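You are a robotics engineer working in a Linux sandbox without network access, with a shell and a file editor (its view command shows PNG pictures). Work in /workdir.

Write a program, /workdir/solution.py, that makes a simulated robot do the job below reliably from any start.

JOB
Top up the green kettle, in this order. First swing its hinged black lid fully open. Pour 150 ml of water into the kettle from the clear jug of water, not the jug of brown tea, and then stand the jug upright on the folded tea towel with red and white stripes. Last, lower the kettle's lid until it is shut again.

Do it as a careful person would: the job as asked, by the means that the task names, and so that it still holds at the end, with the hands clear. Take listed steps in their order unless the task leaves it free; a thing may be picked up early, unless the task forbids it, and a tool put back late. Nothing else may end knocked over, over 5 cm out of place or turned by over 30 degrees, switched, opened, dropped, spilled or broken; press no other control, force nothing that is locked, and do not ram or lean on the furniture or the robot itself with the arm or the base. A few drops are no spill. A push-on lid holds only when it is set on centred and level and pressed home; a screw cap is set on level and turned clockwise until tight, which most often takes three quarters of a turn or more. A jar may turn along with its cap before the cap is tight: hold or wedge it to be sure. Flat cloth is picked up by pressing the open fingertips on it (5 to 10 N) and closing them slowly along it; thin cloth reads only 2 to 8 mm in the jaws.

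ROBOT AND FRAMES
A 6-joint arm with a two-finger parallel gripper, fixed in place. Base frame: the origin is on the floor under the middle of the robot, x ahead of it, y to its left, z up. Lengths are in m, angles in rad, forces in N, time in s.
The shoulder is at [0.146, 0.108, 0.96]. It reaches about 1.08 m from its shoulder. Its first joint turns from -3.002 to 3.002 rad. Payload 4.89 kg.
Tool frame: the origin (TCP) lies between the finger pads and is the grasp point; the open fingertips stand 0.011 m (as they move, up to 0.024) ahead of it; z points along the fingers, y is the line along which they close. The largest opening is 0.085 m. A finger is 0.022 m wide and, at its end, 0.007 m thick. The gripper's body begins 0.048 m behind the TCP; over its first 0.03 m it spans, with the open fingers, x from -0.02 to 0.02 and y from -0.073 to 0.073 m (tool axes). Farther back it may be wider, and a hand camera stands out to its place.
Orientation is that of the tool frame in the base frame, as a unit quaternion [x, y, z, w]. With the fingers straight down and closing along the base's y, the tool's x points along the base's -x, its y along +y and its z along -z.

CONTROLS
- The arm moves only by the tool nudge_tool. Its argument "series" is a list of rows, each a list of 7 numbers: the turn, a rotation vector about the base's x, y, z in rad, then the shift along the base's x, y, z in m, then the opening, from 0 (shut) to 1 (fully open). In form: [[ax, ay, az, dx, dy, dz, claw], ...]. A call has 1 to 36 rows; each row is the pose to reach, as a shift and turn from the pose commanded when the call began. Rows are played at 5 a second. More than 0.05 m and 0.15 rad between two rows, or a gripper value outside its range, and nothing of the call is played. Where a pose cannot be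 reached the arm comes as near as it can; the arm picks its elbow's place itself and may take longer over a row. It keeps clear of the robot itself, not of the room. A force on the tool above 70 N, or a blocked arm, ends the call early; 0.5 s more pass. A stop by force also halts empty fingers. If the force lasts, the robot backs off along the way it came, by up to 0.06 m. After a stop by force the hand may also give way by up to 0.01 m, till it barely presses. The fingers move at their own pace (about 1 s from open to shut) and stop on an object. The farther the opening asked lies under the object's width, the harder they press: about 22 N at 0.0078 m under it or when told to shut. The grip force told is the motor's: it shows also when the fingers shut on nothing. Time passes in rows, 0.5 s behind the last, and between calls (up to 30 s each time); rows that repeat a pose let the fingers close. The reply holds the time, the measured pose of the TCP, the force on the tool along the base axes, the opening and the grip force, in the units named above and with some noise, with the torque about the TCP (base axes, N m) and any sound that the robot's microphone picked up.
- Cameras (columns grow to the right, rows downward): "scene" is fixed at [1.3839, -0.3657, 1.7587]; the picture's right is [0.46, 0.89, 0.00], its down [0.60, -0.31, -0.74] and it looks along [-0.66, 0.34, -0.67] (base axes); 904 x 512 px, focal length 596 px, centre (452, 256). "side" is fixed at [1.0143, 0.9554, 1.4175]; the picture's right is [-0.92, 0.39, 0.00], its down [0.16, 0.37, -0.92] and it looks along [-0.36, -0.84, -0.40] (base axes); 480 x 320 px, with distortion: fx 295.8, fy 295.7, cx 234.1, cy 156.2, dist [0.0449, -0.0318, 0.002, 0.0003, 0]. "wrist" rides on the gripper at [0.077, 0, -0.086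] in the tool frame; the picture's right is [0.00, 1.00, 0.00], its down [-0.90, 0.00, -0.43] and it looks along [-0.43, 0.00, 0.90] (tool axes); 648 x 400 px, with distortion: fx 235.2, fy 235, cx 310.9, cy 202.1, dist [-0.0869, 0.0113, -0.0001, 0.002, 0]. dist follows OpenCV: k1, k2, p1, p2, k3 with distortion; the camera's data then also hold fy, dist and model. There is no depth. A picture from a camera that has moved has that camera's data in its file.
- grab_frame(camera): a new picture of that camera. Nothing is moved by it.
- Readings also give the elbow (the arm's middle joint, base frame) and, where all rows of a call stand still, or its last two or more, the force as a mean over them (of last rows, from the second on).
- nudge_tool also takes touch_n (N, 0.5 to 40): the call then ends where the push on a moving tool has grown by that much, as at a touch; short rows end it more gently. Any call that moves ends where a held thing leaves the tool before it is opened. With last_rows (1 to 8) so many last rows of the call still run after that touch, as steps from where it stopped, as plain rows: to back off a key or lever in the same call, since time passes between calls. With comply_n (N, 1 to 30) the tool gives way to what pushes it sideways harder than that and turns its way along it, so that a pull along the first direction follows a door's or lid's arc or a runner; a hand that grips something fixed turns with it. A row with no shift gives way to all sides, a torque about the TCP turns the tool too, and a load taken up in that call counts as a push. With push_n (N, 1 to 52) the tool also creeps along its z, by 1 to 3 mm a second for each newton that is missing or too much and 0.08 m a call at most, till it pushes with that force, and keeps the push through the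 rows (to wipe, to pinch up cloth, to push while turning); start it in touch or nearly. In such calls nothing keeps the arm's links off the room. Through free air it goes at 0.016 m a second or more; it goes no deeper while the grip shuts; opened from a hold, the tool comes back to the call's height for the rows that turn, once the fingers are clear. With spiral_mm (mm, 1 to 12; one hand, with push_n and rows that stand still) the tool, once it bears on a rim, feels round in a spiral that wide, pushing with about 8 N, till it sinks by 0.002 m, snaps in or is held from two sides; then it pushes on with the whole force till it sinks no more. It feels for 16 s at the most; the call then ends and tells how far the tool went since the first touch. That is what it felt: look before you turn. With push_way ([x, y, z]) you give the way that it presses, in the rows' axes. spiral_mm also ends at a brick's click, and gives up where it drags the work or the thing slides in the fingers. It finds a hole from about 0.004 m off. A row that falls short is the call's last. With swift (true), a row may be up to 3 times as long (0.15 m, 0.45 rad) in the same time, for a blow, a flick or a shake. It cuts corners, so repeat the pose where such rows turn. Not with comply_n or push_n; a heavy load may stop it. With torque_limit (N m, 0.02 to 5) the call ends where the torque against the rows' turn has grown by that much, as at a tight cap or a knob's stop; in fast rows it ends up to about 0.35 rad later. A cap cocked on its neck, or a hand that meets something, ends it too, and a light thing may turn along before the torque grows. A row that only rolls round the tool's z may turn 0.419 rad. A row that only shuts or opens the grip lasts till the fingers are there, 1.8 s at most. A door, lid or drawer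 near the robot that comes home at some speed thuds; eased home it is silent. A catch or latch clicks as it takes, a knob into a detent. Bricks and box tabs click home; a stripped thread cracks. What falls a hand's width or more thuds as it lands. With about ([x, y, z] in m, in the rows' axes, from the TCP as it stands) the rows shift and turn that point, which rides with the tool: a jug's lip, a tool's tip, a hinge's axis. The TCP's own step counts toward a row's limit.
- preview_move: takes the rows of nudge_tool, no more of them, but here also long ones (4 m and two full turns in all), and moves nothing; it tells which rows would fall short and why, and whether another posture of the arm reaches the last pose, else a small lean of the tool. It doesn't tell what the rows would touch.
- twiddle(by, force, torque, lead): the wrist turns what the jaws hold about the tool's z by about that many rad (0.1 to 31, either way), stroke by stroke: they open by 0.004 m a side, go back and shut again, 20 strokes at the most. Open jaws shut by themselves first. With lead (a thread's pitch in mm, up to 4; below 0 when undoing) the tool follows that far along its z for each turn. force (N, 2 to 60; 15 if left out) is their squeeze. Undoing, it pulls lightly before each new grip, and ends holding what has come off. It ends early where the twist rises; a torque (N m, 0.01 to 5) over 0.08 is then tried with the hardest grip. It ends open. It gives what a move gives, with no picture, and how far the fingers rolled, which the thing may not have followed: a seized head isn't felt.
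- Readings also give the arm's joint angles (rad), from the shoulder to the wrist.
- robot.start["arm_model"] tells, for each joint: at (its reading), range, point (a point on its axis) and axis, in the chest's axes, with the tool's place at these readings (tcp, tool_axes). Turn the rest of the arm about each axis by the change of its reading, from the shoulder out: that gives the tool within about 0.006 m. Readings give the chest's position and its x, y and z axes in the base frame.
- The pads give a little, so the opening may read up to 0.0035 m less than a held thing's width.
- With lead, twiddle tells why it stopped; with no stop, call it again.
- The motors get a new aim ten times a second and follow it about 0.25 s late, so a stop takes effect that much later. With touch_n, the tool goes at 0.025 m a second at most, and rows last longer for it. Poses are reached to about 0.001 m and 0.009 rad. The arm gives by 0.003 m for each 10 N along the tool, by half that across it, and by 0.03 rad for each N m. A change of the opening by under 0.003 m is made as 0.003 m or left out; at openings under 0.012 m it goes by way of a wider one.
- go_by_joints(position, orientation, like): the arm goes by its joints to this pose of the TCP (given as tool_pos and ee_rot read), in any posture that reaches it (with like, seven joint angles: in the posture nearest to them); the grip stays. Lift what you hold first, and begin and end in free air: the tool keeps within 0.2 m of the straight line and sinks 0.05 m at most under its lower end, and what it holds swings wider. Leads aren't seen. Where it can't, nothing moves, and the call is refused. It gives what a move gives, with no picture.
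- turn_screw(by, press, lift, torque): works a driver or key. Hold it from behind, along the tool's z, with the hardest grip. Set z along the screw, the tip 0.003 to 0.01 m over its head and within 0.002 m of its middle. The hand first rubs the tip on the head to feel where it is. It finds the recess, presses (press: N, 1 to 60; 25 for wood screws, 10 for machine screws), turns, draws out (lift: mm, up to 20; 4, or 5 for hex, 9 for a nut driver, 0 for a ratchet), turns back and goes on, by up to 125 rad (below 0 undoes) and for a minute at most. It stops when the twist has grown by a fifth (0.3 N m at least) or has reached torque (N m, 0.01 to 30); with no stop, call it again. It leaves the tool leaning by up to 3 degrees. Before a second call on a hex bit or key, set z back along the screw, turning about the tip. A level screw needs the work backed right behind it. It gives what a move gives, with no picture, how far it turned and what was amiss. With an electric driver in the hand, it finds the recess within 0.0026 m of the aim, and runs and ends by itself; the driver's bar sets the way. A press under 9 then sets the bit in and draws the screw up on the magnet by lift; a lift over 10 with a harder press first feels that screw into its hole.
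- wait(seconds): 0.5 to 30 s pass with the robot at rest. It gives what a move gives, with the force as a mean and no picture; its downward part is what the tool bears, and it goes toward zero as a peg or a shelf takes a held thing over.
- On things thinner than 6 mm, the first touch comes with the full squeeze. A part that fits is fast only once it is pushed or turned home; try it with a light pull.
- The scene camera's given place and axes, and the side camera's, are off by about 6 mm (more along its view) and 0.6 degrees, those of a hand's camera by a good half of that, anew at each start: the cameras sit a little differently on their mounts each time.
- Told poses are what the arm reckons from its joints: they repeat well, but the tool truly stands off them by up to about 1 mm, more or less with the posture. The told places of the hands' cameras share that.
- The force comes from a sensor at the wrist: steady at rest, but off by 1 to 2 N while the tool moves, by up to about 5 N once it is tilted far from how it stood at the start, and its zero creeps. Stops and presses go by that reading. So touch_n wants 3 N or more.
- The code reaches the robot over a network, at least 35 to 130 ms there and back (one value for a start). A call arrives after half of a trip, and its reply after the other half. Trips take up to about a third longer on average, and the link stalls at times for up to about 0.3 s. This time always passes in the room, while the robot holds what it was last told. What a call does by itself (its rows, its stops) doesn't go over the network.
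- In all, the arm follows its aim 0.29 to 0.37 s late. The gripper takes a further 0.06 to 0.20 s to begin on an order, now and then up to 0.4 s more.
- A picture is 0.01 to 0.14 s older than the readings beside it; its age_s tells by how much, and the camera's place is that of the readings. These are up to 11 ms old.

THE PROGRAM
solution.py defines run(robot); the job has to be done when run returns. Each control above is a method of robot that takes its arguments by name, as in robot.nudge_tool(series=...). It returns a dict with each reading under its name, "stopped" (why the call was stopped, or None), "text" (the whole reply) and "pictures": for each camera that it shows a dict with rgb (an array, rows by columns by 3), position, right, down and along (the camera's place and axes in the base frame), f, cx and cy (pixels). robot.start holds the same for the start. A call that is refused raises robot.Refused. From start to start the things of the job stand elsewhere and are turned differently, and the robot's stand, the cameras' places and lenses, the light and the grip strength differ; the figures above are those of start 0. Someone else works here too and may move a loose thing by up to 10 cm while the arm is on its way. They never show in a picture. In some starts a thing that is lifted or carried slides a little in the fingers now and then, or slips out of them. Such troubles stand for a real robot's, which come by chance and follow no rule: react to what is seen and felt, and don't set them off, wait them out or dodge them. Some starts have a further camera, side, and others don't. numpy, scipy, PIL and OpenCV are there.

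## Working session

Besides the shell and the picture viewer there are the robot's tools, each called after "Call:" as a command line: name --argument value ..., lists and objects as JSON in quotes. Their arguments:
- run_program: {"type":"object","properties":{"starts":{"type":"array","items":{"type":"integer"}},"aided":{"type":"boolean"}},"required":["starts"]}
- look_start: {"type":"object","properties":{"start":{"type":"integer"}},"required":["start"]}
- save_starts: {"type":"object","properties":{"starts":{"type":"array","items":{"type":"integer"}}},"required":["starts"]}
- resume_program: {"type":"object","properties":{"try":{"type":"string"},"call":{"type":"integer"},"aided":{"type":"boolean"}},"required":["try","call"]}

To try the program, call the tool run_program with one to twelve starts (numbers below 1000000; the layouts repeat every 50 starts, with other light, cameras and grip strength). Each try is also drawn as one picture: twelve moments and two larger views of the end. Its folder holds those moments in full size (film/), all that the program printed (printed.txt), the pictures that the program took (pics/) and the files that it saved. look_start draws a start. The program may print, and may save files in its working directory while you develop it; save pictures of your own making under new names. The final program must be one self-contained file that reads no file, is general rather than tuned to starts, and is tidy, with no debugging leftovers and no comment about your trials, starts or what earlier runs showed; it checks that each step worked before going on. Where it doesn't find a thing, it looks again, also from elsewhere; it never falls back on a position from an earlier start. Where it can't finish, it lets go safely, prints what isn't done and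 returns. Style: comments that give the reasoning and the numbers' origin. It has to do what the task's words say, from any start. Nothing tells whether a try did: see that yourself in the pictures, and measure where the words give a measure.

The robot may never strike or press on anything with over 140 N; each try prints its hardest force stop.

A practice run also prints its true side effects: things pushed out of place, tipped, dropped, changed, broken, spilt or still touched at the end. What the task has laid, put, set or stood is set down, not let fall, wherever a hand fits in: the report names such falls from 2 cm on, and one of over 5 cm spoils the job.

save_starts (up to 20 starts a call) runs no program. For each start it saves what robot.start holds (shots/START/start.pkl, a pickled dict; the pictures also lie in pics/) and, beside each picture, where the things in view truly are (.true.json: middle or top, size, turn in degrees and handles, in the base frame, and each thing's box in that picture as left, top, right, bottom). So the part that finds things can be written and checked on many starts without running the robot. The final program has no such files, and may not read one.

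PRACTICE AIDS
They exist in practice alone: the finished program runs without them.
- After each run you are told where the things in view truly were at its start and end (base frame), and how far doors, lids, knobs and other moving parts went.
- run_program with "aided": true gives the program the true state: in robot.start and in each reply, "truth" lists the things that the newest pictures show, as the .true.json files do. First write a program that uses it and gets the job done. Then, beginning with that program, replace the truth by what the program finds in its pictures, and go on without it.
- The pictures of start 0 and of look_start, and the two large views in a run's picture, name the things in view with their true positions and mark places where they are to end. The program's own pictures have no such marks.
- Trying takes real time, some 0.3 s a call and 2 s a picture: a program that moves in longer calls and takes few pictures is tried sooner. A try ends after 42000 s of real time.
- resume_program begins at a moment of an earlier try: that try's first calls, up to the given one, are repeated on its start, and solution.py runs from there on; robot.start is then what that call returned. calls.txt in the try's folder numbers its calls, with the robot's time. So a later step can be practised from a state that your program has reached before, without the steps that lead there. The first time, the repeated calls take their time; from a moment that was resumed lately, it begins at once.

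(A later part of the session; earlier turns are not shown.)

```bash
cd /workdir && cat src/p5_arm.py src/p6_plan.py
```

```text
# ---------------------------------------------------------------------------------------------
# The arm: its kinematics, the room that it needs, and its moves
# ---------------------------------------------------------------------------------------------

WIDE = 0.085        # the jaws' largest opening
ASTRIDE = 0.036     # the opening with which the jaws go over the jug's wall
TIP = 0.024         # how far nearly shut fingertips stand ahead of the TCP
FINGER = 0.007      # a fingertip's thickness


class Kinematics:
    """Closed-form kinematics for the posture that the arm starts in: elbow up, wrist outward."""

    def __init__(self, model):
        joints = [i for i, (low, high) in enumerate(model['range']) if high > low]
        self.limits = np.array(model['range'])[joints]
        points, axes = np.array(model['point'])[joints], np.array(model['axis'])[joints]
        self.upper, self.fore = length(np.cross(np.diff(points[1:4], axis=0), axes[1]))
        self.offset = (points[4] - points[0]) @ axes[1]
        self.wrist = abs((points[5] - points[3]) @ axes[4])
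        self.hand = abs((model['tcp'] - points[4]) @ axes[5])
        self.base = points[0] + model['chest']

    def forward(self, joints):
        pan, lift, elbow, bend, swivel, roll = np.moveaxis(joints, -1, 0)[..., None]
        out, side = heading(pan[..., 0]), heading(pan[..., 0] + np.pi / 2)
        link = np.cos(lift + elbow - bend) * out - np.sin(lift + elbow - bend) * Z
        z = np.cos(swivel) * side + np.sin(swivel) * np.cross(side, link)
        x = -np.cos(roll) * link - np.sin(roll) * np.cross(z, link)
        tcp = (self.base + self.offset * side + self.wrist * link + self.hand * z
               + self.upper * (np.sin(lift) * out + np.cos(lift) * Z)
               + self.fore * (np.sin(lift + elbow) * out + np.cos(lift + elbow) * Z))
        return make_pose(np.stack([x, np.cross(z, x), z], -1), tcp)

    def inverse(self, pose):
        """Joint angles; where the pose is out of reach the elbow comes out straight."""
        x, z = pose[..., :3, 0], pose[..., :3, 2]
        centre = place(pose) - self.hand * z - self.base
        pan = azimuth(centre) - np.arcsin(np.minimum(self.offset / length(centre[..., :2]), 1))
        out, side = heading(pan), heading(pan + np.pi / 2)
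        link = unit(np.cross(z, side))
        end = centre - self.wrist * link
        u, v = (end * out).sum(-1), end[..., 2]
        cosine = (u * u + v * v - self.upper ** 2 - self.fore ** 2) / (2 * self.upper * self.fore)
        elbow = np.arccos(np.clip(cosine, -1, 1))
        lift = np.arctan2(u, v) - np.arctan2(self.fore * np.sin(elbow),
                                             self.upper + self.fore * np.cos(elbow))
        bend = lift + elbow + np.arctan2(link[..., 2], (link * out).sum(-1))
        swivel = np.arccos(np.clip((z * side).sum(-1), -1, 1))
        roll = np.arctan2(-(x * np.cross(z, link)).sum(-1), -(x * link).sum(-1))
        return np.stack([pan, lift, elbow, bend, swivel, roll], -1)

    def allows(self, joints):
        """Whether postures keep off the joints' ends, a straight elbow and a straight wrist.
        By preview_move, the hand meets the forearm from a swivel of 2.6 to 2.9 on."""
        inside = (joints > self.limits[:, 0] + 0.1) & (joints < self.limits[:, 1] - 0.1)
        elbow, swivel, roll = joints[..., 2], joints[..., 4], joints[..., 5]
        return (inside.all(-1) & (elbow > 0.25)
                & (swivel > 0.25) & (swivel < 2.9 - 0.45 * abs(np.sin(roll))))

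    def follows(self, poses):
        """Whether the tool can pass through these closely spaced poses in one sweep."""
        joints = self.inverse(poses)
        return (self.allows(joints).all(-1)
                & (abs(np.diff(joints, axis=-2)) < 0.6).all((-1, -2)))

    def inward(self, pose):
        return -heading(azimuth(place(pose) - self.base))

    def strain(self, poses):
        """A cost that grows from 0 to 1 as the elbow comes near straight on this path."""
        return np.clip(1 - self.inverse(poses)[..., 2].min(-1), 0, 1) ** 2


def hand_spheres(opening):
    """Spheres (x, y, z, radius) in the tool frame that cover the hand, its camera and the wrist."""
    half, tip = opening / 2, np.interp(opening, [0.02, 0.05, WIDE], [TIP, 0.021, 0.011])
    spheres = [(0, 0, -0.095, 0.042), (0, 0, -0.14, 0.045), (0, 0, -0.19, 0.05),
               (0, 0, -0.25, 0.065), (0.083, 0, -0.098, 0.023), (0.055, 0, -0.105, 0.015),
               (0, 0, -0.068, 0.022)]
    for side, edge in itertools.product((1, -1), repeat=2):
        spheres += [(0.0075 * edge, side * (half + 0.0035), tip - back, 0.0037)
                    for back in (0.0035, 0.012, 0.021, 0.03)]
        spheres += [(0.006 * edge, side * (half + 0.008), tip - 0.042, 0.009),
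                    (0.007 * edge, side * (half + 0.014), tip - 0.056, 0.013),
                    (0.006 * edge, side * (0.6 * half + 0.028), -0.048, 0.015),
                    (0.004 * edge, side * (0.2 * half + 0.048), -0.068, 0.018)]
    return np.array(spheres)


def load_spheres(held):
    """The same for the hand with a jug whose pose in the tool frame is `held`."""
    wall = [ring(Jug.radius(h), h, 20) for h in np.linspace(0, Jug.HEIGHT, 11)]
    points = np.concatenate(wall + [ring(0.025, 0, 10), Jug.HANDLE[::2]])
    radii = np.where(length(points[:, :2]) > Jug.RIM_RADIUS + 0.001, 0.005, 0.001)
    return np.concatenate([np.column_stack([apply(held, points), radii]), hand_spheres(0.006)])


def clearance(poses, spheres, things, floor=COUNTER):
    """For each pose of the tool, the gap between the spheres and the things or a level floor."""
    points = apply(poses, spheres[:, :3])
    gaps = [points[..., 2] - floor] + [thing.gap(points) for thing in things]
    return (np.min(gaps, axis=0) - spheres[:, 3]).min(-1)


def keeps_clear(poses, spheres, things, margins, floor=COUNTER):
    return all(clearance(pose, spheres, things, floor) >= margin
               for pose, margin in zip(poses, np.broadcast_to(margins, len(poses))))


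def straight(start, end, count=12):
    share = np.linspace(0, 1, count)[:, None]
    return moved(start, share * (place(end) - place(start)), share * turn_between(start, end))


class Arm:
    """The robot's controls, in absolute poses."""

    def __init__(self, robot):
        self.robot, self.reading = robot, robot.start
        self.kinematics = Kinematics({**robot.start['arm_model'],
                                      'chest': robot.start['chest position']})
        self.home = self.measured()
        self.pose = self.home                       # as last commanded; rows count from it
        self.opening = min(self.reading['grip_width'], WIDE)
        self.mount = np.zeros(6)
        self.camera = np.linalg.inv(self.pose) @ View(robot.start['pictures']['wrist']).told
        self.fixed_cameras = [name for name in robot.start['pictures'] if name != 'wrist']

    def measured(self):
        return make_pose(Rotation.from_quat(self.reading['ee_rot']).as_matrix(),
                         self.reading['tool_pos'])

    def joints(self):
        return self.kinematics.inverse(self.pose)

    def width(self):
        return self.reading['grip_width']

    def play(self, poses, **options):
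        """Send one row for each pose. Returns whether the tool got to the last one."""
        for first in range(0, len(poses), 36):
            part = np.asarray(poses[first:first + 36])
            rows = np.column_stack([turn_between(self.pose, part), place(part) - place(self.pose),
                                    np.full(len(part), self.opening / WIDE)])
            self.reading = self.robot.nudge_tool(series=rows.tolist(), **options)
            actual = self.measured()
            misses = (length(place(part) - place(actual))
                      + 0.15 * length(turn_between(actual, part)))
            if self.reading['stopped'] or 'out of reach' in self.reading['text'] or misses[-1] > 0.02:
                # The commanded pose now lies where the tool got to. The tool's measured turn is
                # up to 0.009 rad off the commanded one, so it is taken only if the rows turned.
                turned = length(rows[:, :3]).max() > 0.01
                self.pose = actual if turned else make_pose(self.pose[:3, :3], place(actual))
                return False
            self.pose = part[-1]
        return True

    def glide(self, path, speed=0.2, spin=0.65, **options):
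        """Follow a path of poses, easing in and out. Returns whether it got to the end."""
        path = np.concatenate([[self.pose], path])
        shifts, turns = np.diff(place(path), axis=0), turn_between(path[:-1], path[1:])
        times = np.cumsum(np.maximum(length(shifts) / speed, length(turns) / spin) + 1e-9)
        count = int(np.ceil(times[-1] / 0.2)) + 2       # rows are played at 5 a second
        pace = np.minimum(np.minimum(np.arange(count), np.arange(count)[::-1]) + 1, 3)
        at = np.interp(np.cumsum(pace) / pace.sum() * times[-1], np.r_[0, times], range(len(path)))
        index = np.minimum(at.astype(int), len(shifts) - 1)
        share = (at - index)[:, None]
        return self.play(moved(path[index], share * shifts[index], share * turns[index]), **options)

    def go(self, path, **options):
        if not self.glide(path, **options):
            raise Setback(f"a move was cut short ({self.reading['stopped'] or 'out of reach'})")

    def grip(self, opening):
        if abs(opening - self.opening) > 0.001:
            self.opening = opening
            self.play([self.pose])

    def rest(self, seconds):
        self.reading = self.robot.wait(seconds=seconds)

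    def look(self):
        """A wrist picture. It is older than its pose, so the arm first comes quite to rest."""
        self.rest(0.5)
        picture = self.robot.grab_frame(camera='wrist')['pictures']['wrist']
        return View(picture, self.width(), self.mount)

    def look_fixed(self):
        return [View(self.robot.grab_frame(camera=name)['pictures'][name])
                for name in self.fixed_cameras]


# ---------------------------------------------------------------------------------------------
# Planning
# ---------------------------------------------------------------------------------------------

# The bowls, boxes, jars and glasses around the job's things are not modelled. They are up to
# 0.115 m high, so free moves stay above this level.
CLUTTER = COUNTER + 0.115


def choices(*options):
    """All combinations of the options, as one flat array for each."""
    return [grid.ravel() for grid in np.meshgrid(*options, indexing='ij')]


def degrees(*values):
    return np.array(values) * DEG


def cheapest(paths, costs, kinematics, is_clear):
    """The index of the cheapest path that the arm can follow and that is clear, or None."""
    costs = costs + 2 * kinematics.strain(paths)
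    possible = np.flatnonzero(kinematics.follows(paths))
    return next((i for i in possible[np.argsort(costs[possible])] if is_clear(i)), None)


def route(kinematics, start, goal, spheres, things, held=None):
    """A path of poses from start to goal, straight in the joints or by way of one or two stops.
    A jug that is held at this pose in the tool frame stays upright on the way."""
    both = np.array([start, goal])
    floor = min(CLUTTER, *(COUNTER + clearance(both, spheres, []) - 0.025))
    needed = min(0.025, *(clearance(both, spheres, things, floor) - 0.003))

    def leg(a, b):
        count = 3 + int(abs(b - a) @ [40, 40, 30, 15, 15, 8])       # about 2 cm a step
        poses = kinematics.forward(np.linspace(a, b, count))
        if held is not None:
            at_wrist = make_pose(held[:3, :3], -kinematics.hand * Z)
            poses = levelled(poses @ at_wrist) @ np.linalg.inv(at_wrist)
            poses[:, 2, 3] = np.maximum(poses[:, 2, 3], both[:, 2, 3].min())
        possible = kinematics.follows(poses[1:-1])
        return poses if possible and keeps_clear(poses, spheres, things, needed, floor) else None

    def stops(pose):
        """Postures above a pose and nearer to the robot, where the room is free."""
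        poses = np.array([moved(pose, back * kinematics.inward(pose) + up * Z) for back, up in
                          [(0, 0.05), (0.06, 0.04), (0.04, 0.12), (0.12, 0.1), (0.15, 0.02),
                           (0.15, 0.22), (0.27, 0.1)]])
        joints = kinematics.inverse(poses)
        return [[]] + [[q] for q in joints[kinematics.allows(joints)]]

    first, last = kinematics.inverse(both)
    ways = [np.array([first, *a, *b, last]) for a in stops(start) for b in stops(goal)]
    for way in sorted(ways, key=lambda w: length(np.diff(w[:, :5], axis=0)).sum() + 0.1 * len(w)):
        legs = list(itertools.takewhile(lambda poses: poses is not None, map(leg, way, way[1:])))
        if len(legs) == len(way) - 1:
            return np.concatenate(legs + [[goal]])
    return None


def viewpoints(arm, target, distances, elevations, things):
    """Reachable, clear tool poses whose camera has the target in sight above the fingers."""
    around = np.arange(0, 360, 20) * DEG
    distance, elevation, bearing, roll = choices(distances, elevations, around, around)
    cameras = (shift(target) @ turn(Z, bearing) @ turn(Y, -np.pi / 2 - elevation)
               @ shift(-distance[:, None] * Z) @ turn(Z, roll) @ turn(X, -9 * DEG))
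    poses = cameras @ np.linalg.inv(arm.camera)
    poses = poses[arm.kinematics.allows(arm.kinematics.inverse(poses))]
    return poses[clearance(poses, hand_spheres(WIDE), things, CLUTTER) > 0.045]


def laden_viewpoints(arm, target, held, sample_view, things):
    """Tool poses with the jug upright from which the camera best sees past it to the target.
    What the jug hides is taken from a view in which it is blanked out."""
    kinematics = arm.kinematics
    radius, aside, height, yaw = choices([0.45, 0.55, 0.65], np.arange(-40, 41, 10) * DEG,
                                         [0.04, 0.12], np.arange(0, 360, 20) * DEG)
    spots = radius[:, None] * heading(azimuth(target) + aside) + (CLUTTER + height[:, None]) * Z
    poses = shift(spots) @ turn(Z, yaw) @ np.linalg.inv(held)
    poses = poses[kinematics.allows(kinematics.inverse(poses))]
    poses = poses[clearance(poses, load_spheres(held)[::3], things) > 0.06]
    around = target + np.concatenate([ring(0.09, 0, 10), ring(0.05, 0.04, 5)])
    pixels = sample_view.project(apply(sample_view.told @ np.linalg.inv(poses @ arm.camera), around))
    worth = sample(sample_view.free, pixels).mean(1) - length(place(poses @ arm.camera) - target)
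    return poses[worth > worth.max() - 0.2]


@dataclass
class Stroke:
    """A way to swing the lid. The first and last two poses lead in and out."""
    poses: np.ndarray
    angles: np.ndarray      # the lid's, for each pose
    opening: float          # of the jaws on the way in; a stroke with shut jaws only pushes


def best_stroke(arm, kettle, things, touching, apart, angles, costs, opening):
    """Choose among arcs of poses in the kettle's frame. `apart` is the way off the lid."""
    beside = moved(touching[:, [0, -1]], apart)
    away = beside @ shift(-0.045 * Z)
    paths = kettle.pose @ np.concatenate(
        [away[:, :1], beside[:, :1], touching, beside[:, 1:], away[:, 1:]], 1)
    angles, spheres = np.pad(angles, 2, 'edge'), hand_spheres(opening)
    if opening == 0:
        spheres[spheres[:, 3] < 0.005, 3] = 0       # the fingertips are meant to touch

    def is_clear(i):
        return (clearance(paths[i], spheres, things, CLUTTER).min() > 0.025 and all(
            clearance(pose, spheres, [replace(kettle, state=angle)]) > 0.002
            for pose, angle in zip(paths[i][::-1], angles[::-1])))

    costs = costs + 0.03 * length(arm.kinematics.inverse(paths[:, 0]) - arm.joints())
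    best = cheapest(paths, costs, arm.kinematics, is_clear)
    return None if best is None else Stroke(paths[best], angles, opening)


def holding_stroke(arm, kettle, things, target):
    """Swing the lid with the bar of its loop pinched. The round bar may roll in the jaws, so the
    hand need not turn as far as the lid does."""
    pitches = degrees(-62, -50, -35, -20, 0, 20, 35, 50, 62)
    flip, lean, first, last = choices([0, np.pi], degrees(-28, -14, 0, 14, 28), pitches, pitches)
    angles = np.linspace(kettle.state, target, 20)
    over_bar = make_pose(np.column_stack([Y, X, -Z]), np.zeros(3))
    hand = over_bar @ turn(Z, flip) @ turn(Y, lean) @ shift(-0.012 * Z)
    poses = (kettle.lid_frame(angles) @ shift(Kettle.BAR)
             @ turn(Y, np.linspace(first, last, len(angles), axis=1)) @ hand[:, None])
    costs = 0.25 * (first ** 2 + last ** 2) + 0.1 * abs(last - first) + 1.5 * lean ** 2
    costs += 2 * np.maximum(np.maximum(first + angles[0], last + angles[-1]) - 65 * DEG, 0)
    return best_stroke(arm, kettle, things, poses, np.zeros(3), angles, costs, 0.024)


def pushing_stroke(arm, kettle, things, target):
    """Swing a partly open lid with shut fingers, where its loop has swung out of reach: up by
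    its underside, or down by hooking over its edge."""
    slopes = np.arange(0, 71, 10) * DEG
    bearing, roll, first, last = choices(np.arange(-60, 61, 15) * DEG, degrees(0, 90, 180, 270),
                                         slopes, slopes)
    angles = np.linspace(kettle.state, target, 12)
    side, face, lever = ((-1, Kettle.LID_UNDER, 0.104) if target > kettle.state
                         else (1, Kettle.LID_TOP, 0.113))
    lids = kettle.lid_frame(angles)
    slope = np.linspace(first, last, len(angles), axis=1)
    poses = (shift(place(lids @ shift(-lever * X))) @ turn(Z, bearing)[:, None]
             @ turn(Y, np.pi / 2 + slope) @ turn(Z, np.pi + roll)[:, None] @ shift(-TIP * Z))
    # Back the fingers out of the lid, along its normal, until their edges only just touch it.
    edges = vector(*choices([-0.011, 0, 0.011], [-FINGER, FINGER], TIP - np.arange(0, 0.04, 0.002)))
    on_lid = apply(np.linalg.inv(lids) @ poses, edges) + Kettle.HINGE[0] * X
    depth = np.where(length(on_lid[..., :2]) < Kettle.LID_RADIUS, side * (face - on_lid[..., 2]), 0)
    normals = side * lids[:, :3, 2]
    poses = moved(poses, depth.max(-1)[..., None] * normals)
    askew = abs((poses[..., :3, 2] * normals).sum(-1))      # 1 where the fingers point at the face
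    costs = (0.5 * bearing ** 2 + 0.3 * (roll != 0) + 0.3 * abs(last - first)
             + (1 - askew.min(1) if side < 0 else askew.max(1)))
    return best_stroke(arm, kettle, things, poses, 0.012 * normals[[0, -1]], angles, costs, 0.0)


def lid_stroke(arm, kettle, things, target):
    """The next stroke toward the target: by the loop as far as that is in reach, else a push."""
    stroke = holding_stroke(arm, kettle, things, target)
    opening = target > kettle.state
    if stroke is None and opening and kettle.state > 15 * DEG:
        stroke = pushing_stroke(arm, kettle, things, target)
    now, then = (holding_stroke, pushing_stroke) if opening else (pushing_stroke, holding_stroke)
    for handover in degrees(60, 52, 44, 36, 28, 20):
        if stroke is None and (handover - kettle.state) * (1 if opening else -1) > 5 * DEG:
            spare = -3 * DEG if opening else 6 * DEG        # the first stroke may fall short
            if then(arm, replace(kettle, state=handover + spare), things, target):
                stroke = now(arm, kettle, things, handover)
    return stroke


def wall_grasp(around, mirror, lean):
    """The tool's pose in the jug's frame, with the jaws astride the wall. They follow its taper
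    and reach 0.032 m down it. A lean about the jaws' line, away from the camera, adds reach."""
    astride = make_pose(np.column_stack([mirror * Y, mirror * X, -Z]), np.zeros(3))
    return (turn(Z, around) @ shift([0.0493, 0, 0.122]) @ turn(Y, 0.07) @ astride @ turn(Y, lean))


def lifting_paths(kinematics, grasps, height):
    """From each grasp 0.02 m straight up, then to this height and, where the arm's reach calls
    for it, toward the robot. The paths' second axis runs over how far toward it."""
    back = np.array([0, 0.1, 0.25, 0.5, 0.8])[:, None, None] * height
    share = np.array([0, 0, 0.33, 0.67, 1])[:, None]
    rise = np.array([0, 0.02, 0.02, 0.02, 0.02])[:, None] + share * (height - 0.02)
    inward = kinematics.inward(grasps)[:, None, None]
    return moved(grasps[:, None, None], share * back * inward + rise * Z)


def plan_stand(kinematics, spots, costs, held, things):
    """Among poses for the standing jug, the best from which it can be lifted and from which the
    open hand can leave. Returns the jug's path up, the empty hand's and the cost, or None."""
    grasps, spheres = spots @ np.linalg.inv(held), load_spheres(held)
    lifts = lifting_paths(kinematics, grasps, CLUTTER + 0.02 - place(spots)[0, 2])
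    exits = lifting_paths(kinematics, grasps, 0.05)[:, :3]
    can_lift, can_exit = kinematics.follows(lifts), kinematics.follows(exits)
    each = np.arange(len(spots))
    lifts, exits = lifts[each, can_lift.argmax(1)], exits[each, can_exit.argmax(1)]
    costs = costs + 0.1 * can_lift.argmax(1) + 0.3 * can_exit.argmax(1)
    best = cheapest(exits, costs, kinematics, lambda i: can_lift[i].any() and min(
        clearance(lifts[i], spheres, things, 0).min(),
        clearance(exits[i], hand_spheres(ASTRIDE), things, 0).min()) > 0.008)
    return None if best is None else (lifts[best], exits[best], costs[best])


def plan_towel(kinematics, towel, held, things, near):
    """The jug's foot leaves 0.037 m of the towel all round, so it may stand a little off its
    middle. Its handle had best point to the worktop's free front."""
    yaw, nearer = choices(np.arange(0, 360, 10) * DEG, [0, 0.012, 0.024])
    spots = shift(towel + nearer[:, None] * kinematics.inward(shift(towel))) @ turn(Z, yaw)
    spin = abs(kinematics.inverse(spots @ np.linalg.inv(held)) - near)[:, 5]
    return plan_stand(kinematics, spots, 25 * nearer + 0.1 * (np.cos(yaw) + spin), held, things)


@dataclass
class Pour:
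    """Where the jug's lip, the part of its rim opposite the jaws, is at each tilt. Places count
    from the middle of the kettle's mouth. The fields may be columns of choices."""
    held: np.ndarray
    brim: float             # the tilt at which the water reaches the lip
    bearing: float          # the way that the water runs
    beyond: float           # how far the pouring lip is past the middle
    beside: float           # and how far to the left of it
    start: np.ndarray = 0   # the upright jug's lip
    short: np.ndarray = 0   # how far the poised jug's lip is from its pouring place
    haste: float = 1        # how much faster the jug tilts than it travels on the way there

    BEYOND = 0.006          # the stream curls back under the lip before it falls
    GAP = 0.012             # between the jug's wall and the kettle's rim
    EARLY = 3 * DEG         # the lip is in place this long before the water reaches it

    def lips(self, tilts):
        # The wall slopes down behind the lip by 90 degrees less the tilt and its 4 of taper.
        slope = np.maximum(86 * DEG - np.maximum(tilts, self.brim - self.EARLY), 0)
        height = (Kettle.MOUTH_RADIUS + self.beyond) * np.tan(slope) + self.GAP / np.cos(slope)
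        to_go = np.maximum(self.brim - self.EARLY - tilts, 0) / (POISE - self.EARLY)
        return (place(turn(Z, self.bearing) @ shift(vector(self.beyond, self.beside, height)))
                + to_go[:, None] * self.short)

    def poses(self, kettle, tilts, lips=None):
        tool = np.linalg.inv(self.held)
        lips = place(kettle.pose) + Kettle.HEIGHT * Z + (self.lips(tilts) if lips is None else lips)
        return (shift(lips) @ turn(Z, self.bearing) @ turn(Y, tilts)
                @ shift([-Jug.RIM_RADIUS, 0, -Jug.HEIGHT])
                @ turn(Z, np.pi - azimuth(place(tool))) @ tool)

    def approach(self, kettle):
        """The tool's poses from upright to poised."""
        share, poised = np.linspace(0, 1, 12), np.array([self.brim - POISE])
        lips = self.start + share[:, None] * (self.lips(poised) - self.start)
        return self.poses(kettle, poised * np.minimum(self.haste * share, 1), lips)


def plan_pour(kinematics, kettle, held, water, amount, near):
    """The best way to pour that begins near these joint angles, and its cost, or None.
    The hand passes over the kettle, so the water has to run roughly along the open lid."""
    brim, spheres = brim_tilt(water), load_spheres(held)
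    tilts = np.linspace(brim - Pour.EARLY, peak_tilt(water, amount) + 3 * DEG, 3)
    bearing, beyond, beside = (column[:, None] for column in choices(
        np.arange(0, 360, 5) * DEG, [Pour.BEYOND, Pour.BEYOND - 0.012], [0, 0.008, -0.008]))
    paths = Pour(held, brim, bearing, beyond, beside).poses(kettle, tilts)
    costs = (50 * (Pour.BEYOND - beyond) + 20 * abs(beside)
             + 2 * (heading(bearing) @ kettle.pose[:3, 0]) ** 2)[:, 0] + 2 * kinematics.strain(paths)
    costs += 0.15 * length((kinematics.inverse(paths[:, 0]) - near)[:, :5])
    possible = np.flatnonzero(kinematics.follows(paths))

    around, away, raised, haste = choices(np.arange(0, 360, 30) * DEG, [0.13, 0.2],
                                          [0, 0.03, 0.06], [1, 1.6])
    starts = away[:, None] * heading(around) + (0.075 + 1.5 * raised[:, None]) * Z
    shorts = 0.025 * heading(around) + raised[:, None] * Z
    for i in possible[np.argsort(costs[possible])]:
        if not keeps_clear(paths[i], spheres, [kettle], 0.009):
            continue
        way = (held, brim, bearing[i], beyond[i], beside[i])
        approaches = Pour(*way, starts[:, None], shorts[:, None], haste[:, None]).approach(kettle)
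        efforts = away + raised + 0.5 * abs(kinematics.inverse(approaches[:, 0]) - near)[:, 0]
        j = cheapest(approaches, efforts, kinematics, lambda j: keeps_clear(
            approaches[j][::-1], spheres, [kettle], np.linspace(0.009, 0.03, len(approaches[j]))))
        if j is not None:
            return Pour(*way, starts[j], shorts[j], haste[j]), costs[i] + efforts[j]
    return None


def plan_grasp(arm, jug, kettle, towel, water, amount):
    """The grasp that serves best for lifting, pouring this amount and setting down. Returns the
    jug's pose in the tool frame, the jug's path up and the empty hand's, or None."""
    kinematics, plans = arm.kinematics, []
    # The jug will not sit in the jaws quite as planned, so some more room is left at the lid.
    kettle = replace(kettle, state=kettle.state - 2 * DEG)
    for around, mirror, lean in zip(*choices(degrees(40, 70, 100, 125, -40, -70, -100, -125),
                                             [1, -1], degrees(0, 16, 30))):
        grasp = wall_grasp(around, mirror, lean)
        held, near = np.linalg.inv(grasp), kinematics.inverse(jug.pose @ grasp)
        pick = plan_stand(kinematics, jug.pose[None], np.zeros(1), held, [kettle])
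        put = pick and plan_towel(kinematics, towel, held, [kettle], near)
        pour = put and (plan_pour(kinematics, kettle, held, water, amount, near)
                        if amount else (None, 0))
        if pour:
            cost = (pick[2] + kinematics.strain(pick[1]) + put[2] + pour[1]
                    + 0.2 * (abs(around) - 75 * DEG) ** 2 + 4 * lean)
            plans.append((cost, held, pick[0], pick[1]))
    return min(plans, key=lambda plan: plan[0])[1:] if plans else None
```

```bash
cd /workdir && cat src/p7_job.py; cat dev/devhook.py dev/trace.py
```

```text
# ---------------------------------------------------------------------------------------------
# The job
# ---------------------------------------------------------------------------------------------

def need(value, trouble):
    if value is None or value is False or value is np.False_:
        raise Setback(trouble)
    return value


def hide_jug(view, jug):
    view.mask(apply(jug.pose, np.concatenate([ring(Jug.FOOT_RADIUS + 0.003, -0.002, 24),
                                              ring(Jug.RIM_RADIUS + 0.003, Jug.HEIGHT, 24)])))
    view.mask(apply(jug.pose, np.concatenate([Jug.HANDLE + [0.007, 0.007, 0.007],
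                                              Jug.HANDLE + [0.007, -0.007, 0.007]])))


class Job:
    SHORTFALL = 10.0        # a smaller one is within what a further pour would miss by

    def __init__(self, robot):
        self.arm = Arm(robot)
        self.kinematics = self.arm.kinematics
        self.kettle = self.jug = self.towel = None      # as last seen standing
        self.held = None            # the jug's pose in the tool frame, while it is in the hand
        self.view = None            # the newest wrist picture
        self.calibrated = False
        self.levels = []            # readings of the water line since the last pour
        self.before = None          # what the jug held before a pour that is not yet accounted for
        self.poured = 0.0

    # Getting about

    def things(self):
        return [thing for thing in (self.kettle, self.jug if self.held is None else None) if thing]

    def travel(self, *goals):
        """Go to the first of these poses to which a clear way is found."""
        spheres = hand_spheres(self.arm.opening) if self.held is None else load_spheres(self.held)
        for goal in goals:
            path = route(self.kinematics, self.arm.pose, goal, spheres, self.things(), self.held)
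            if path is not None:
                return self.arm.go(path)
        raise Setback('no clear way was found for the arm')

    # Looking

    def look(self):
        """A wrist picture. A jug in the hand is measured in it and then blanked out."""
        self.view = view = self.arm.look()
        if self.held is not None:
            jug = self.jug_in_hand(view)
            self.held = np.linalg.inv(self.arm.pose) @ jug.pose
            if tilt_of(jug.pose) < 10 * DEG:
                self.levels += filter(None, [water_level(jug, view)])
            hide_jug(view, jug)
        return view

    def jug_in_hand(self, view):
        """The jug may have slid down in the jaws or swivelled in them since the last look."""
        need(self.grips_wall(), 'the jug has slipped out of the hand')
        for slide, swivel in itertools.product([0, 0.01], degrees(0, 9, -9, 18, -18)):
            guess = Jug(self.arm.pose @ shift(slide * Z) @ turn(Y, swivel) @ self.held)
            jug = fit(guess, [view], [0.005] * 3 + [0.06] * 3 + [0], (14, 10, 6, 4, 3, 3))
            if support(jug, [view], ('rim', 'inner rim'))[0] > 0.6:
                return jug
        raise Setback('the jug in the hand cannot be made out')

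    def grips_wall(self):
        """Flat pads on the curved wall of 0.003 m read about twice that."""
        return 0.002 < self.arm.width() < 0.0095

    def survey(self):
        """Find the things on the worktop, looking from more places for as long as one is missing."""
        views = []
        for x, y, sweep in [(0.47, 0.25, 0), (0.47, -0.12, 0), (0.4, -0.35, 0), (0.4, 0.45, 0),
                            (0.53, 0.05, 0)]:
            # From here the camera looks down by 40 degrees and the hand clears the open lid.
            camera = shift([x, y, COUNTER + 0.48]) @ turn(Z, np.pi / 2) @ turn(X, 130 * DEG)
            self.travel(camera @ np.linalg.inv(self.arm.camera))
            self.arm.grip(WIDE)
            views.append(self.look())
            if len(views) > 1 and self.locate(views[-3:] + self.arm.look_fixed()):
                return
        raise Setback('the kettle, the jug of water and the towel were not all found')

    def locate(self, views):
        kettle = find(Kettle, views, self.kettle.state if self.kettle else 0.0)
        jug = find(Jug, views) if self.held is None else Jug(self.arm.pose @ self.held)
        for view in views if jug else []:
            hide_jug(view, jug)
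        towel = find_towel(views)
        self.kettle = kettle or self.kettle
        self.jug = jug if jug and self.held is None else self.jug
        self.towel = self.towel if towel is None else towel
        return kettle and jug and towel is not None

    def views_of(self, target, distances, count):
        """Pictures of a point from sides, and with turns of the camera, that differ well."""
        poses = (viewpoints(self.arm, target, distances, degrees(45, 57), self.things())
                 if self.held is None else
                 laden_viewpoints(self.arm, target, self.held, self.view, self.things()))
        joints, sights = self.kinematics.inverse(poses), unit(place(poses @ self.arm.camera) - target)
        views, sameness = [], 0
        for _ in range(count):
            costs = sameness + abs(joints - self.arm.joints()) @ [1, 1, 1, 0.7, 0.7, 0.5]
            self.travel(*poses[np.argsort(costs)[:12]])
            if self.held is None:
                self.arm.grip(WIDE)
            views.append(self.look())
            sameness += 6 * ramp(length(sights - unit(place(views[-1].told) - target)), 0.7, 0)
            if not self.calibrated:
                sameness += 6 * ramp(length(turn_between(self.arm.pose, poses)), 1.5, 0)
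        return views

    def measure(self, thing, height, distances, play):
        """Fit a thing to close pictures. The first time, this also calibrates the wrist camera's
        mount, which is some mm off; a third picture and the worktop's height tell the two apart."""
        count, reaches, mount_play = ((2, (6, 4, 3), np.zeros(6)) if self.calibrated else
                                      (3, (14, 8, 4, 3), np.repeat([0.005, 0.006], 3)))
        views = self.views_of(place(thing.pose) + height * Z, distances, count)
        thing = fit(oriented(thing, views, 25), views, play, reaches, mount_play=mount_play)
        need(min(support(thing, [view])[0] for view in views) > 0.5,
             f'the {type(thing).__name__.lower()} is not where it was seen')
        self.arm.mount, self.calibrated = views[0].mount, True
        return thing, views

    def measure_kettle(self):
        self.kettle, _ = self.measure(self.kettle, 0.15 + 0.04 * np.sin(self.kettle.state),
                                      [0.25, 0.29], [0.01, 0.01, 0.001, 0, 0, 0.08, 0.08])

    def measure_jug(self):
        """The jug may stand on the worktop or on the towel, so its height is left open."""
        self.jug, views = self.measure(self.jug, 0.09, [0.21, 0.24],
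                                       [0.01, 0.01, 0.01, 0.02, 0.02, 0.08, 0])
        return views

    def confirm(self, thing):
        """Make sure that nobody has moved a thing since it was measured."""
        views, leeway = [self.look()], 0.005
        if support(thing, views)[1] < 30:
            views, leeway = self.arm.look_fixed(), 0.025    # those cameras may be 2 cm off
        for view in views:
            seen = fit(thing, [view], [leeway, leeway, 0.001, 0, 0, 0.02, 0.01], (10, 6, 4))
            if (support(seen, [view], spread=1.8)[0] > 0.5
                    and length(place(seen.pose) - place(thing.pose)) < leeway):
                return
        raise Setback(f'the {type(thing).__name__.lower()} is not where it was measured')

    # The lid

    def swing_lid(self, target):
        for _ in range(4):
            self.measure_kettle()
            to_go = (target - self.kettle.state) * (1 if target else -1)
            if to_go < 1.5 * DEG:
                return
            # Two degrees past the end make up for the play of the bar in the jaws.
            aim = target + (2 if target else -2) * DEG
            self.make_stroke(need(lid_stroke(self.arm, self.kettle, [self.jug], aim),
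                                  'the lid is out of reach'))
        raise Setback('the lid does not stay where it is put')

    def make_stroke(self, stroke):
        arm = self.arm
        arm.grip(stroke.opening)
        self.travel(stroke.poses[0])
        self.confirm(self.kettle)
        finished = False
        try:
            arm.go(stroke.poses[1:2], speed=0.025, touch_n=5)
            self.confirm(self.kettle)
            if stroke.opening:
                arm.grip(0)
                need(0.005 < arm.width() < 0.012, "the jaws missed the lid's bar of 0.008 m")
            finished = arm.glide(stroke.poses[2:-2], speed=0.022, spin=0.25, touch_n=15)
            self.kettle = replace(self.kettle, state=np.clip(stroke.angles[-1], 0, Kettle.OPEN))
        finally:
            arm.grip(stroke.opening)
            arm.glide(stroke.poses[-2:] if finished else [arm.pose @ shift(-0.045 * Z)], speed=0.06)

    def open_lid(self):
        self.swing_lid(Kettle.OPEN)

    def shut_lid(self):
        self.swing_lid(0.0)

    # The jug

    def take_jug(self, amount):
        arm = self.arm
        views = self.measure_jug()
        # Only water is greener than the dry wall, so this also tells it from tea.
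        levels = [level for view in views if (level := water_level(self.jug, view))]
        need(bool(levels), 'no water shows in the jug')
        held, lift, leave = need(plan_grasp(arm, self.jug, self.kettle, self.towel,
                                            volume(np.median(levels + self.levels)), amount),
                                 'the jug cannot be taken in a way that serves')
        arm.grip(ASTRIDE)
        self.travel(leave[-1])
        self.confirm(self.jug)
        try:
            arm.go(leave[::-1], speed=0.025, touch_n=5)
            self.confirm(self.jug)
            arm.grip(0)
            need(self.grips_wall(), "the jaws missed the jug's wall")
        except Setback:
            arm.grip(ASTRIDE)
            arm.glide(leave[-1:], speed=0.06)
            raise
        self.held = held
        arm.go(lift[1:2], speed=0.03)
        self.look()
        arm.go(lift[2:], speed=0.1)

    def set_down(self, plan):
        """Lower the jug until something bears it, and let go."""
        arm, (lift, leave, _) = self.arm, need(plan, 'the jug cannot be set down there')
        spot = lift[0] @ self.held
        self.travel(lift[-1])
        try:
            arm.go(lift[:1:-1], speed=0.08)
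            self.look()
            grasp = spot @ np.linalg.inv(self.held)
            arm.go([moved(grasp, 0.02 * Z)], speed=0.05)
            arm.glide([moved(grasp, -0.009 * Z)], speed=0.01, touch_n=4)
            need(self.grips_wall(), 'the jug has slipped out of the hand')
            need(bool(arm.reading['stopped']), 'nothing bears the jug where it is to stand')
        except Setback:
            if self.grips_wall():
                arm.glide(lift[2:], speed=0.08)
            raise
        self.jug, self.held = Jug(levelled(arm.pose @ self.held)), None
        arm.grip(ASTRIDE)
        arm.go(moved(arm.pose, place(leave) - place(leave[0])), speed=0.05)

    def gauge(self):
        """What the jug holds, by the readings since the last pour, two of which have to agree."""
        amounts = np.array([volume(level) for level in self.levels])
        agree = abs(amounts - amounts[:, None]) < 8
        need(agree.sum(1).max(initial=0) > 1, 'the water line cannot be read')
        return amounts[agree[agree.sum(1).argmax()]].mean()

    def pour(self):
        for _ in range(4):
            if self.before is not None:
                if self.held is None:
                    self.take_jug(0)
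                self.spot_towel()
                self.poured += self.before - self.gauge()
                self.before = None
                print(f'{self.poured:.0f} ml poured')
            if self.poured > AMOUNT - self.SHORTFALL:
                return
            if self.held is None:
                if self.kettle.state < Kettle.OPEN - 1.5 * DEG:
                    self.open_lid()
                self.take_jug(AMOUNT - self.poured)
            self.pour_once(AMOUNT - self.poured)
        raise Setback('too little water has run out')

    def pour_once(self, amount):
        arm = self.arm
        lid = self.kettle.state
        self.measure_kettle()
        if abs(self.kettle.state - lid) < 15 * DEG:     # past the jug, little of the lid shows
            self.kettle = replace(self.kettle, state=lid)
        water = self.gauge()
        plan = plan_pour(self.kinematics, self.kettle, self.held, water, amount, arm.joints())
        bite = Jug.HEIGHT - local(self.held, TIP * Z)[2]
        if plan is None or bite < 0.018:
            self.put_back()
            raise Setback('the kettle cannot be poured into with this grasp')
        pour, _ = plan
        approach = pour.approach(self.kettle)
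        self.travel(approach[0])
        self.confirm(self.kettle)
        arm.go(approach, speed=0.12, spin=0.4)
        try:
            self.confirm(self.kettle)
            # The jug's weight now turns it the other way in the jaws, as that look has measured.
            self.tip(replace(pour, held=self.held), water, amount)
        finally:
            arm.glide(approach[::-1], speed=0.12, spin=0.4)
        self.look()

    def tip(self, pour, water, amount):
        self.before, self.levels = water, []
        tilts = pour_tilts(water, peak_tilt(water, amount))
        need(self.arm.play(pour.poses(self.kettle, tilts)), 'the pour was cut short')

    def spot_towel(self):
        views = self.views_of(self.towel, [0.3], 2)
        self.towel = need(find_towel(views), 'the towel is not where it was seen')

    def put_back(self):
        """Stand the jug where it was taken from."""
        spots = levelled(self.jug.pose) @ turn(Z, degrees(0, 15, -15, 30, -30))
        self.set_down(plan_stand(self.kinematics, spots, np.arange(5.0), self.held, self.things()))

    def stand_jug(self):
        for _ in range(3):
            if self.held is not None:
                self.set_down(plan_towel(self.kinematics, self.towel, self.held, self.things(),
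                                         self.arm.joints()))
            views = self.measure_jug()
            for view in views:
                hide_jug(view, self.jug)
            self.towel = need(find_towel(views), 'the towel is not where it was seen')
            off = length((place(self.jug.pose) - self.towel)[:2])
            if off < TOWEL_SIDE / 2 - Jug.FOOT_RADIUS and tilt_of(self.jug.pose) < 5 * DEG:
                return
            self.take_jug(0)
        raise Setback('the jug does not stand on the towel')

    # Setbacks

    def take_stock(self):
        """Find out anew what the hand holds and where the things are."""
        if self.held is not None and not self.grips_wall():
            self.held = None
            self.arm.glide([moved(self.arm.pose, 0.04 * Z)], speed=0.06)
        if self.held is None:
            self.survey()
        else:
            self.locate([self.look()] + self.arm.look_fixed())

    def attempt(self, step, tries=5):
        for count in range(tries):
            try:
                if count or self.kettle is None:
                    self.take_stock()
                step()
                return True
            except (Setback, self.arm.robot.Refused) as trouble:
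                print(f'setback: {trouble}')
        return False

    def withdraw(self):
        if self.held is not None:
            self.put_back()
        self.travel(self.arm.home)


def run(robot):
    job = Job(robot)
    steps = [(job.open_lid, "opening the kettle's lid"), (job.pour, 'pouring 150 ml'),
             (job.stand_jug, 'standing the jug on the towel'), (job.shut_lid, 'shutting the lid')]
    while steps and job.attempt(steps[0][0]):
        print(f'done: {steps.pop(0)[1]}')
    if not job.attempt(job.withdraw):
        steps.append((job.withdraw, 'getting the hand clear'))
    if steps:
        print('not done: ' + ', '.join(name for _, name in steps))
# ---- development only
import pickle as _pk
TRUTH={}
class Spy:
    def __init__(s,r): s.r=r; s.start=r.start; s.Refused=r.Refused; s.n=0; s.last=r.start; s.tag=''; s.note(r.start)
    def note(s,rep):
        for t in rep.get('truth',[]) or []: TRUTH[t['name']]=t
    def grab_frame(s,camera):
        import sys
        rep=s.r.grab_frame(camera=camera); s.note(rep); s.n+=1
        f=sys._getframe(1)
        while f.f_code.co_name in ('look','look_fixed','<listcomp>'): f=f.f_back
        d=dict(rep); d['truth']=list(TRUTH.values()); d['reading']={k:v for k,v in s.last.items() if k not in('pictures','truth','text')}
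        P=dict(d['pictures'][camera]); P['png']=cv2.imencode('.png',P.pop('rgb'))[1].tobytes(); d['pictures']={camera:P}
        _pk.dump(d,open(f'f{s.n:02d}_{camera}_{f.f_code.co_name}{s.tag}.pkl','wb')); return rep
    def __getattr__(s,k):
        def call(**kw):
            rep=getattr(s.r,k)(**kw); s.note(rep)
            if 'tool_pos' in rep: s.last=rep
            ex=[l for l in rep['text'].split('\n') if not l.startswith('joints allow') and l.split(':')[0] not in ('time','tool_pos','ee_rot','contact_force','mean force','ft_torque','grip_width','finger_force','joint angles','elbow','chest position','chest axes')]
            if ex and 'as much as was asked' not in str(ex) or len(ex)>1: print('TEXT',rep.get('time'),[e[:120] for e in ex])
            return rep
        return call
def true_jug(T=TRUTH,level=0.065):
    t=T['water jug']; y=t['yaw']*DEG; c=np.array(t['centre'])-0.0207*heading(y); return Jug(shift([c[0],c[1],c[2]-0.065])@turn(Z,y),level)
def true_kettle(T=TRUTH):
    l=T['kettle lid']; y=np.arctan2(-l['axis'][0],l['axis'][1])
    if 'kettle' in T: y+=wrap(T['kettle']['yaw']*DEG-y)/2
    c=np.array(l['pivot'])-0.063*heading(y)
    if abs(l['now'])<1: c=(c+l['centre'])/2
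    return Kettle(standing(c[0],c[1],y),l['now']*DEG)
# ---- development only: tracing
import time as _t
np.set_printoptions(precision=2,suppress=True,linewidth=200)
def _diff(a,b): return f"d={(place(a.pose)-place(b.pose))*1000} r={turn_between(b.pose,a.pose)/DEG}"
def _true(th):
    try: t=true_kettle() if isinstance(th,Kettle) else true_jug()
    except KeyError: return f'at {place(th.pose)*1000} yaw {azimuth(th.pose[:3,0])/DEG:.1f} tilt {tilt_of(th.pose)/DEG:.1f}'+(f' lid {th.state/DEG:.1f}' if isinstance(th,Kettle) else '')
    return _diff(th,t)+(f' lid {th.state/DEG:.1f}/{t.state/DEG:.1f}' if isinstance(th,Kettle) else '')
def _wrap(cls,name,after):
    f=getattr(cls,name)
    def g(s,*a,**k):
        r=f(s,*a,**k); after(s,r,*a,**k); return r
    setattr(cls,name,g)
def _T(j): return f"[{j.arm.reading['time']:.0f}s f{j.arm.robot.n}]"
_wrap(Job,'locate',lambda j,r,v: print(_T(j),'locate',bool(r),j.kettle and _true(j.kettle),'|',j.jug and _true(j.jug),'| towel',None if j.towel is None else j.towel*1000))
_wrap(Job,'measure',lambda j,r,*a: print(_T(j),'measure',type(r[0]).__name__,_true(r[0]),'sup',[f'{support(r[0],[v])[0]:.2f}/{support(r[0],[v])[1]}' for v in r[1]],'mount',j.arm.mount*1000,*([[round(volume(water_level(r[0],v) or 0)) for v in r[1]]] if isinstance(r[0],Jug) else [])))
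def _conf(j,th):
    try: _confirm(j,th)
    finally:
        v=j.view
        if support(th,[v])[1]>3:
            s=fit(th,[v],[.005,.005,.001,0,0,.02,.01],(10,6,4)); print(_T(j),'confirm',type(th).__name__,'%.2f/%d'%support(s,[v],spread=1.8),_diff(s,th))
_confirm=Job.confirm; Job.confirm=_conf
def _inhand(j,r,v):
    h=np.linalg.inv(j.arm.pose)@r.pose; l=water_level(r,v)
    print(_T(j),'inhand sup %.2f'%support(r,[v],('rim','inner rim'))[0],'tcp in jug',place(np.linalg.inv(h))*1000,'chg',turn_between(j.held,h)/DEG,f'tilt {tilt_of(r.pose)/DEG:.1f}/{TRUTH.get("water jug",{}).get("tilt")} w {j.arm.width()*1000:.1f} ml {volume(l) if l else 0:.1f}')
_wrap(Job,'jug_in_hand',_inhand)
_wrap(Job,'spot_towel',lambda j,r: print(_T(j),'towel',j.towel*1000))
_wrap(Arm,'grip',lambda a,r,o: o==0 and print('  shut',a.width(),a.reading['finger_force'],a.reading['contact_force']))
_wrap(Arm,'glide',lambda a,r,p,**k: ('touch_n' in k or not r) and print('  glide',list(k.values()),r,str(a.reading['stopped'])[:50],a.reading['contact_force'],'left',(place(p[-1])-place(a.measured()))*1000))
def _fn(name,after):
    f=globals()[name]
    def g(*a):
        t=_t.time(); r=f(*a); print('  '+name,f'{_t.time()-t:.1f}s',None if r is None else after(r)); return r
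    globals()[name]=g
_fn('lid_stroke',lambda s:f"{'hold' if s.opening else 'push'} {s.angles[0]/DEG:.0f}>{s.angles[-1]/DEG:.0f} el {np.arcsin(np.clip(-s.poses[[2,-3],2,2],-1,1))/DEG}")
_fn('plan_grasp',lambda g:f"around {azimuth(place(np.linalg.inv(g[0])))/DEG:.0f} lean {np.arccos(-g[0][2,2])/DEG:.0f}")
_pp=plan_pour
def _tip(j,p,w,a):
    print(_T(j),f'TIP water {w:.1f} amount {a:.1f} brim {p.brim/DEG:.1f} peak {peak_tilt(w,a)/DEG:.2f} bearing {p.bearing/DEG} beyond {p.beyond*1000} beside {p.beside*1000} short {p.short*1000}')
    if DRY: j.before,j.levels=w+a,[]
    else: _realtip(j,p,w,a)
_realtip=Job.tip; Job.tip=_tip
_run=run
def run(robot):
    t=_t.time(); r=Spy(robot); _run(r); print('END sim',r.last['time'],'real',round(_t.time()-t))
```

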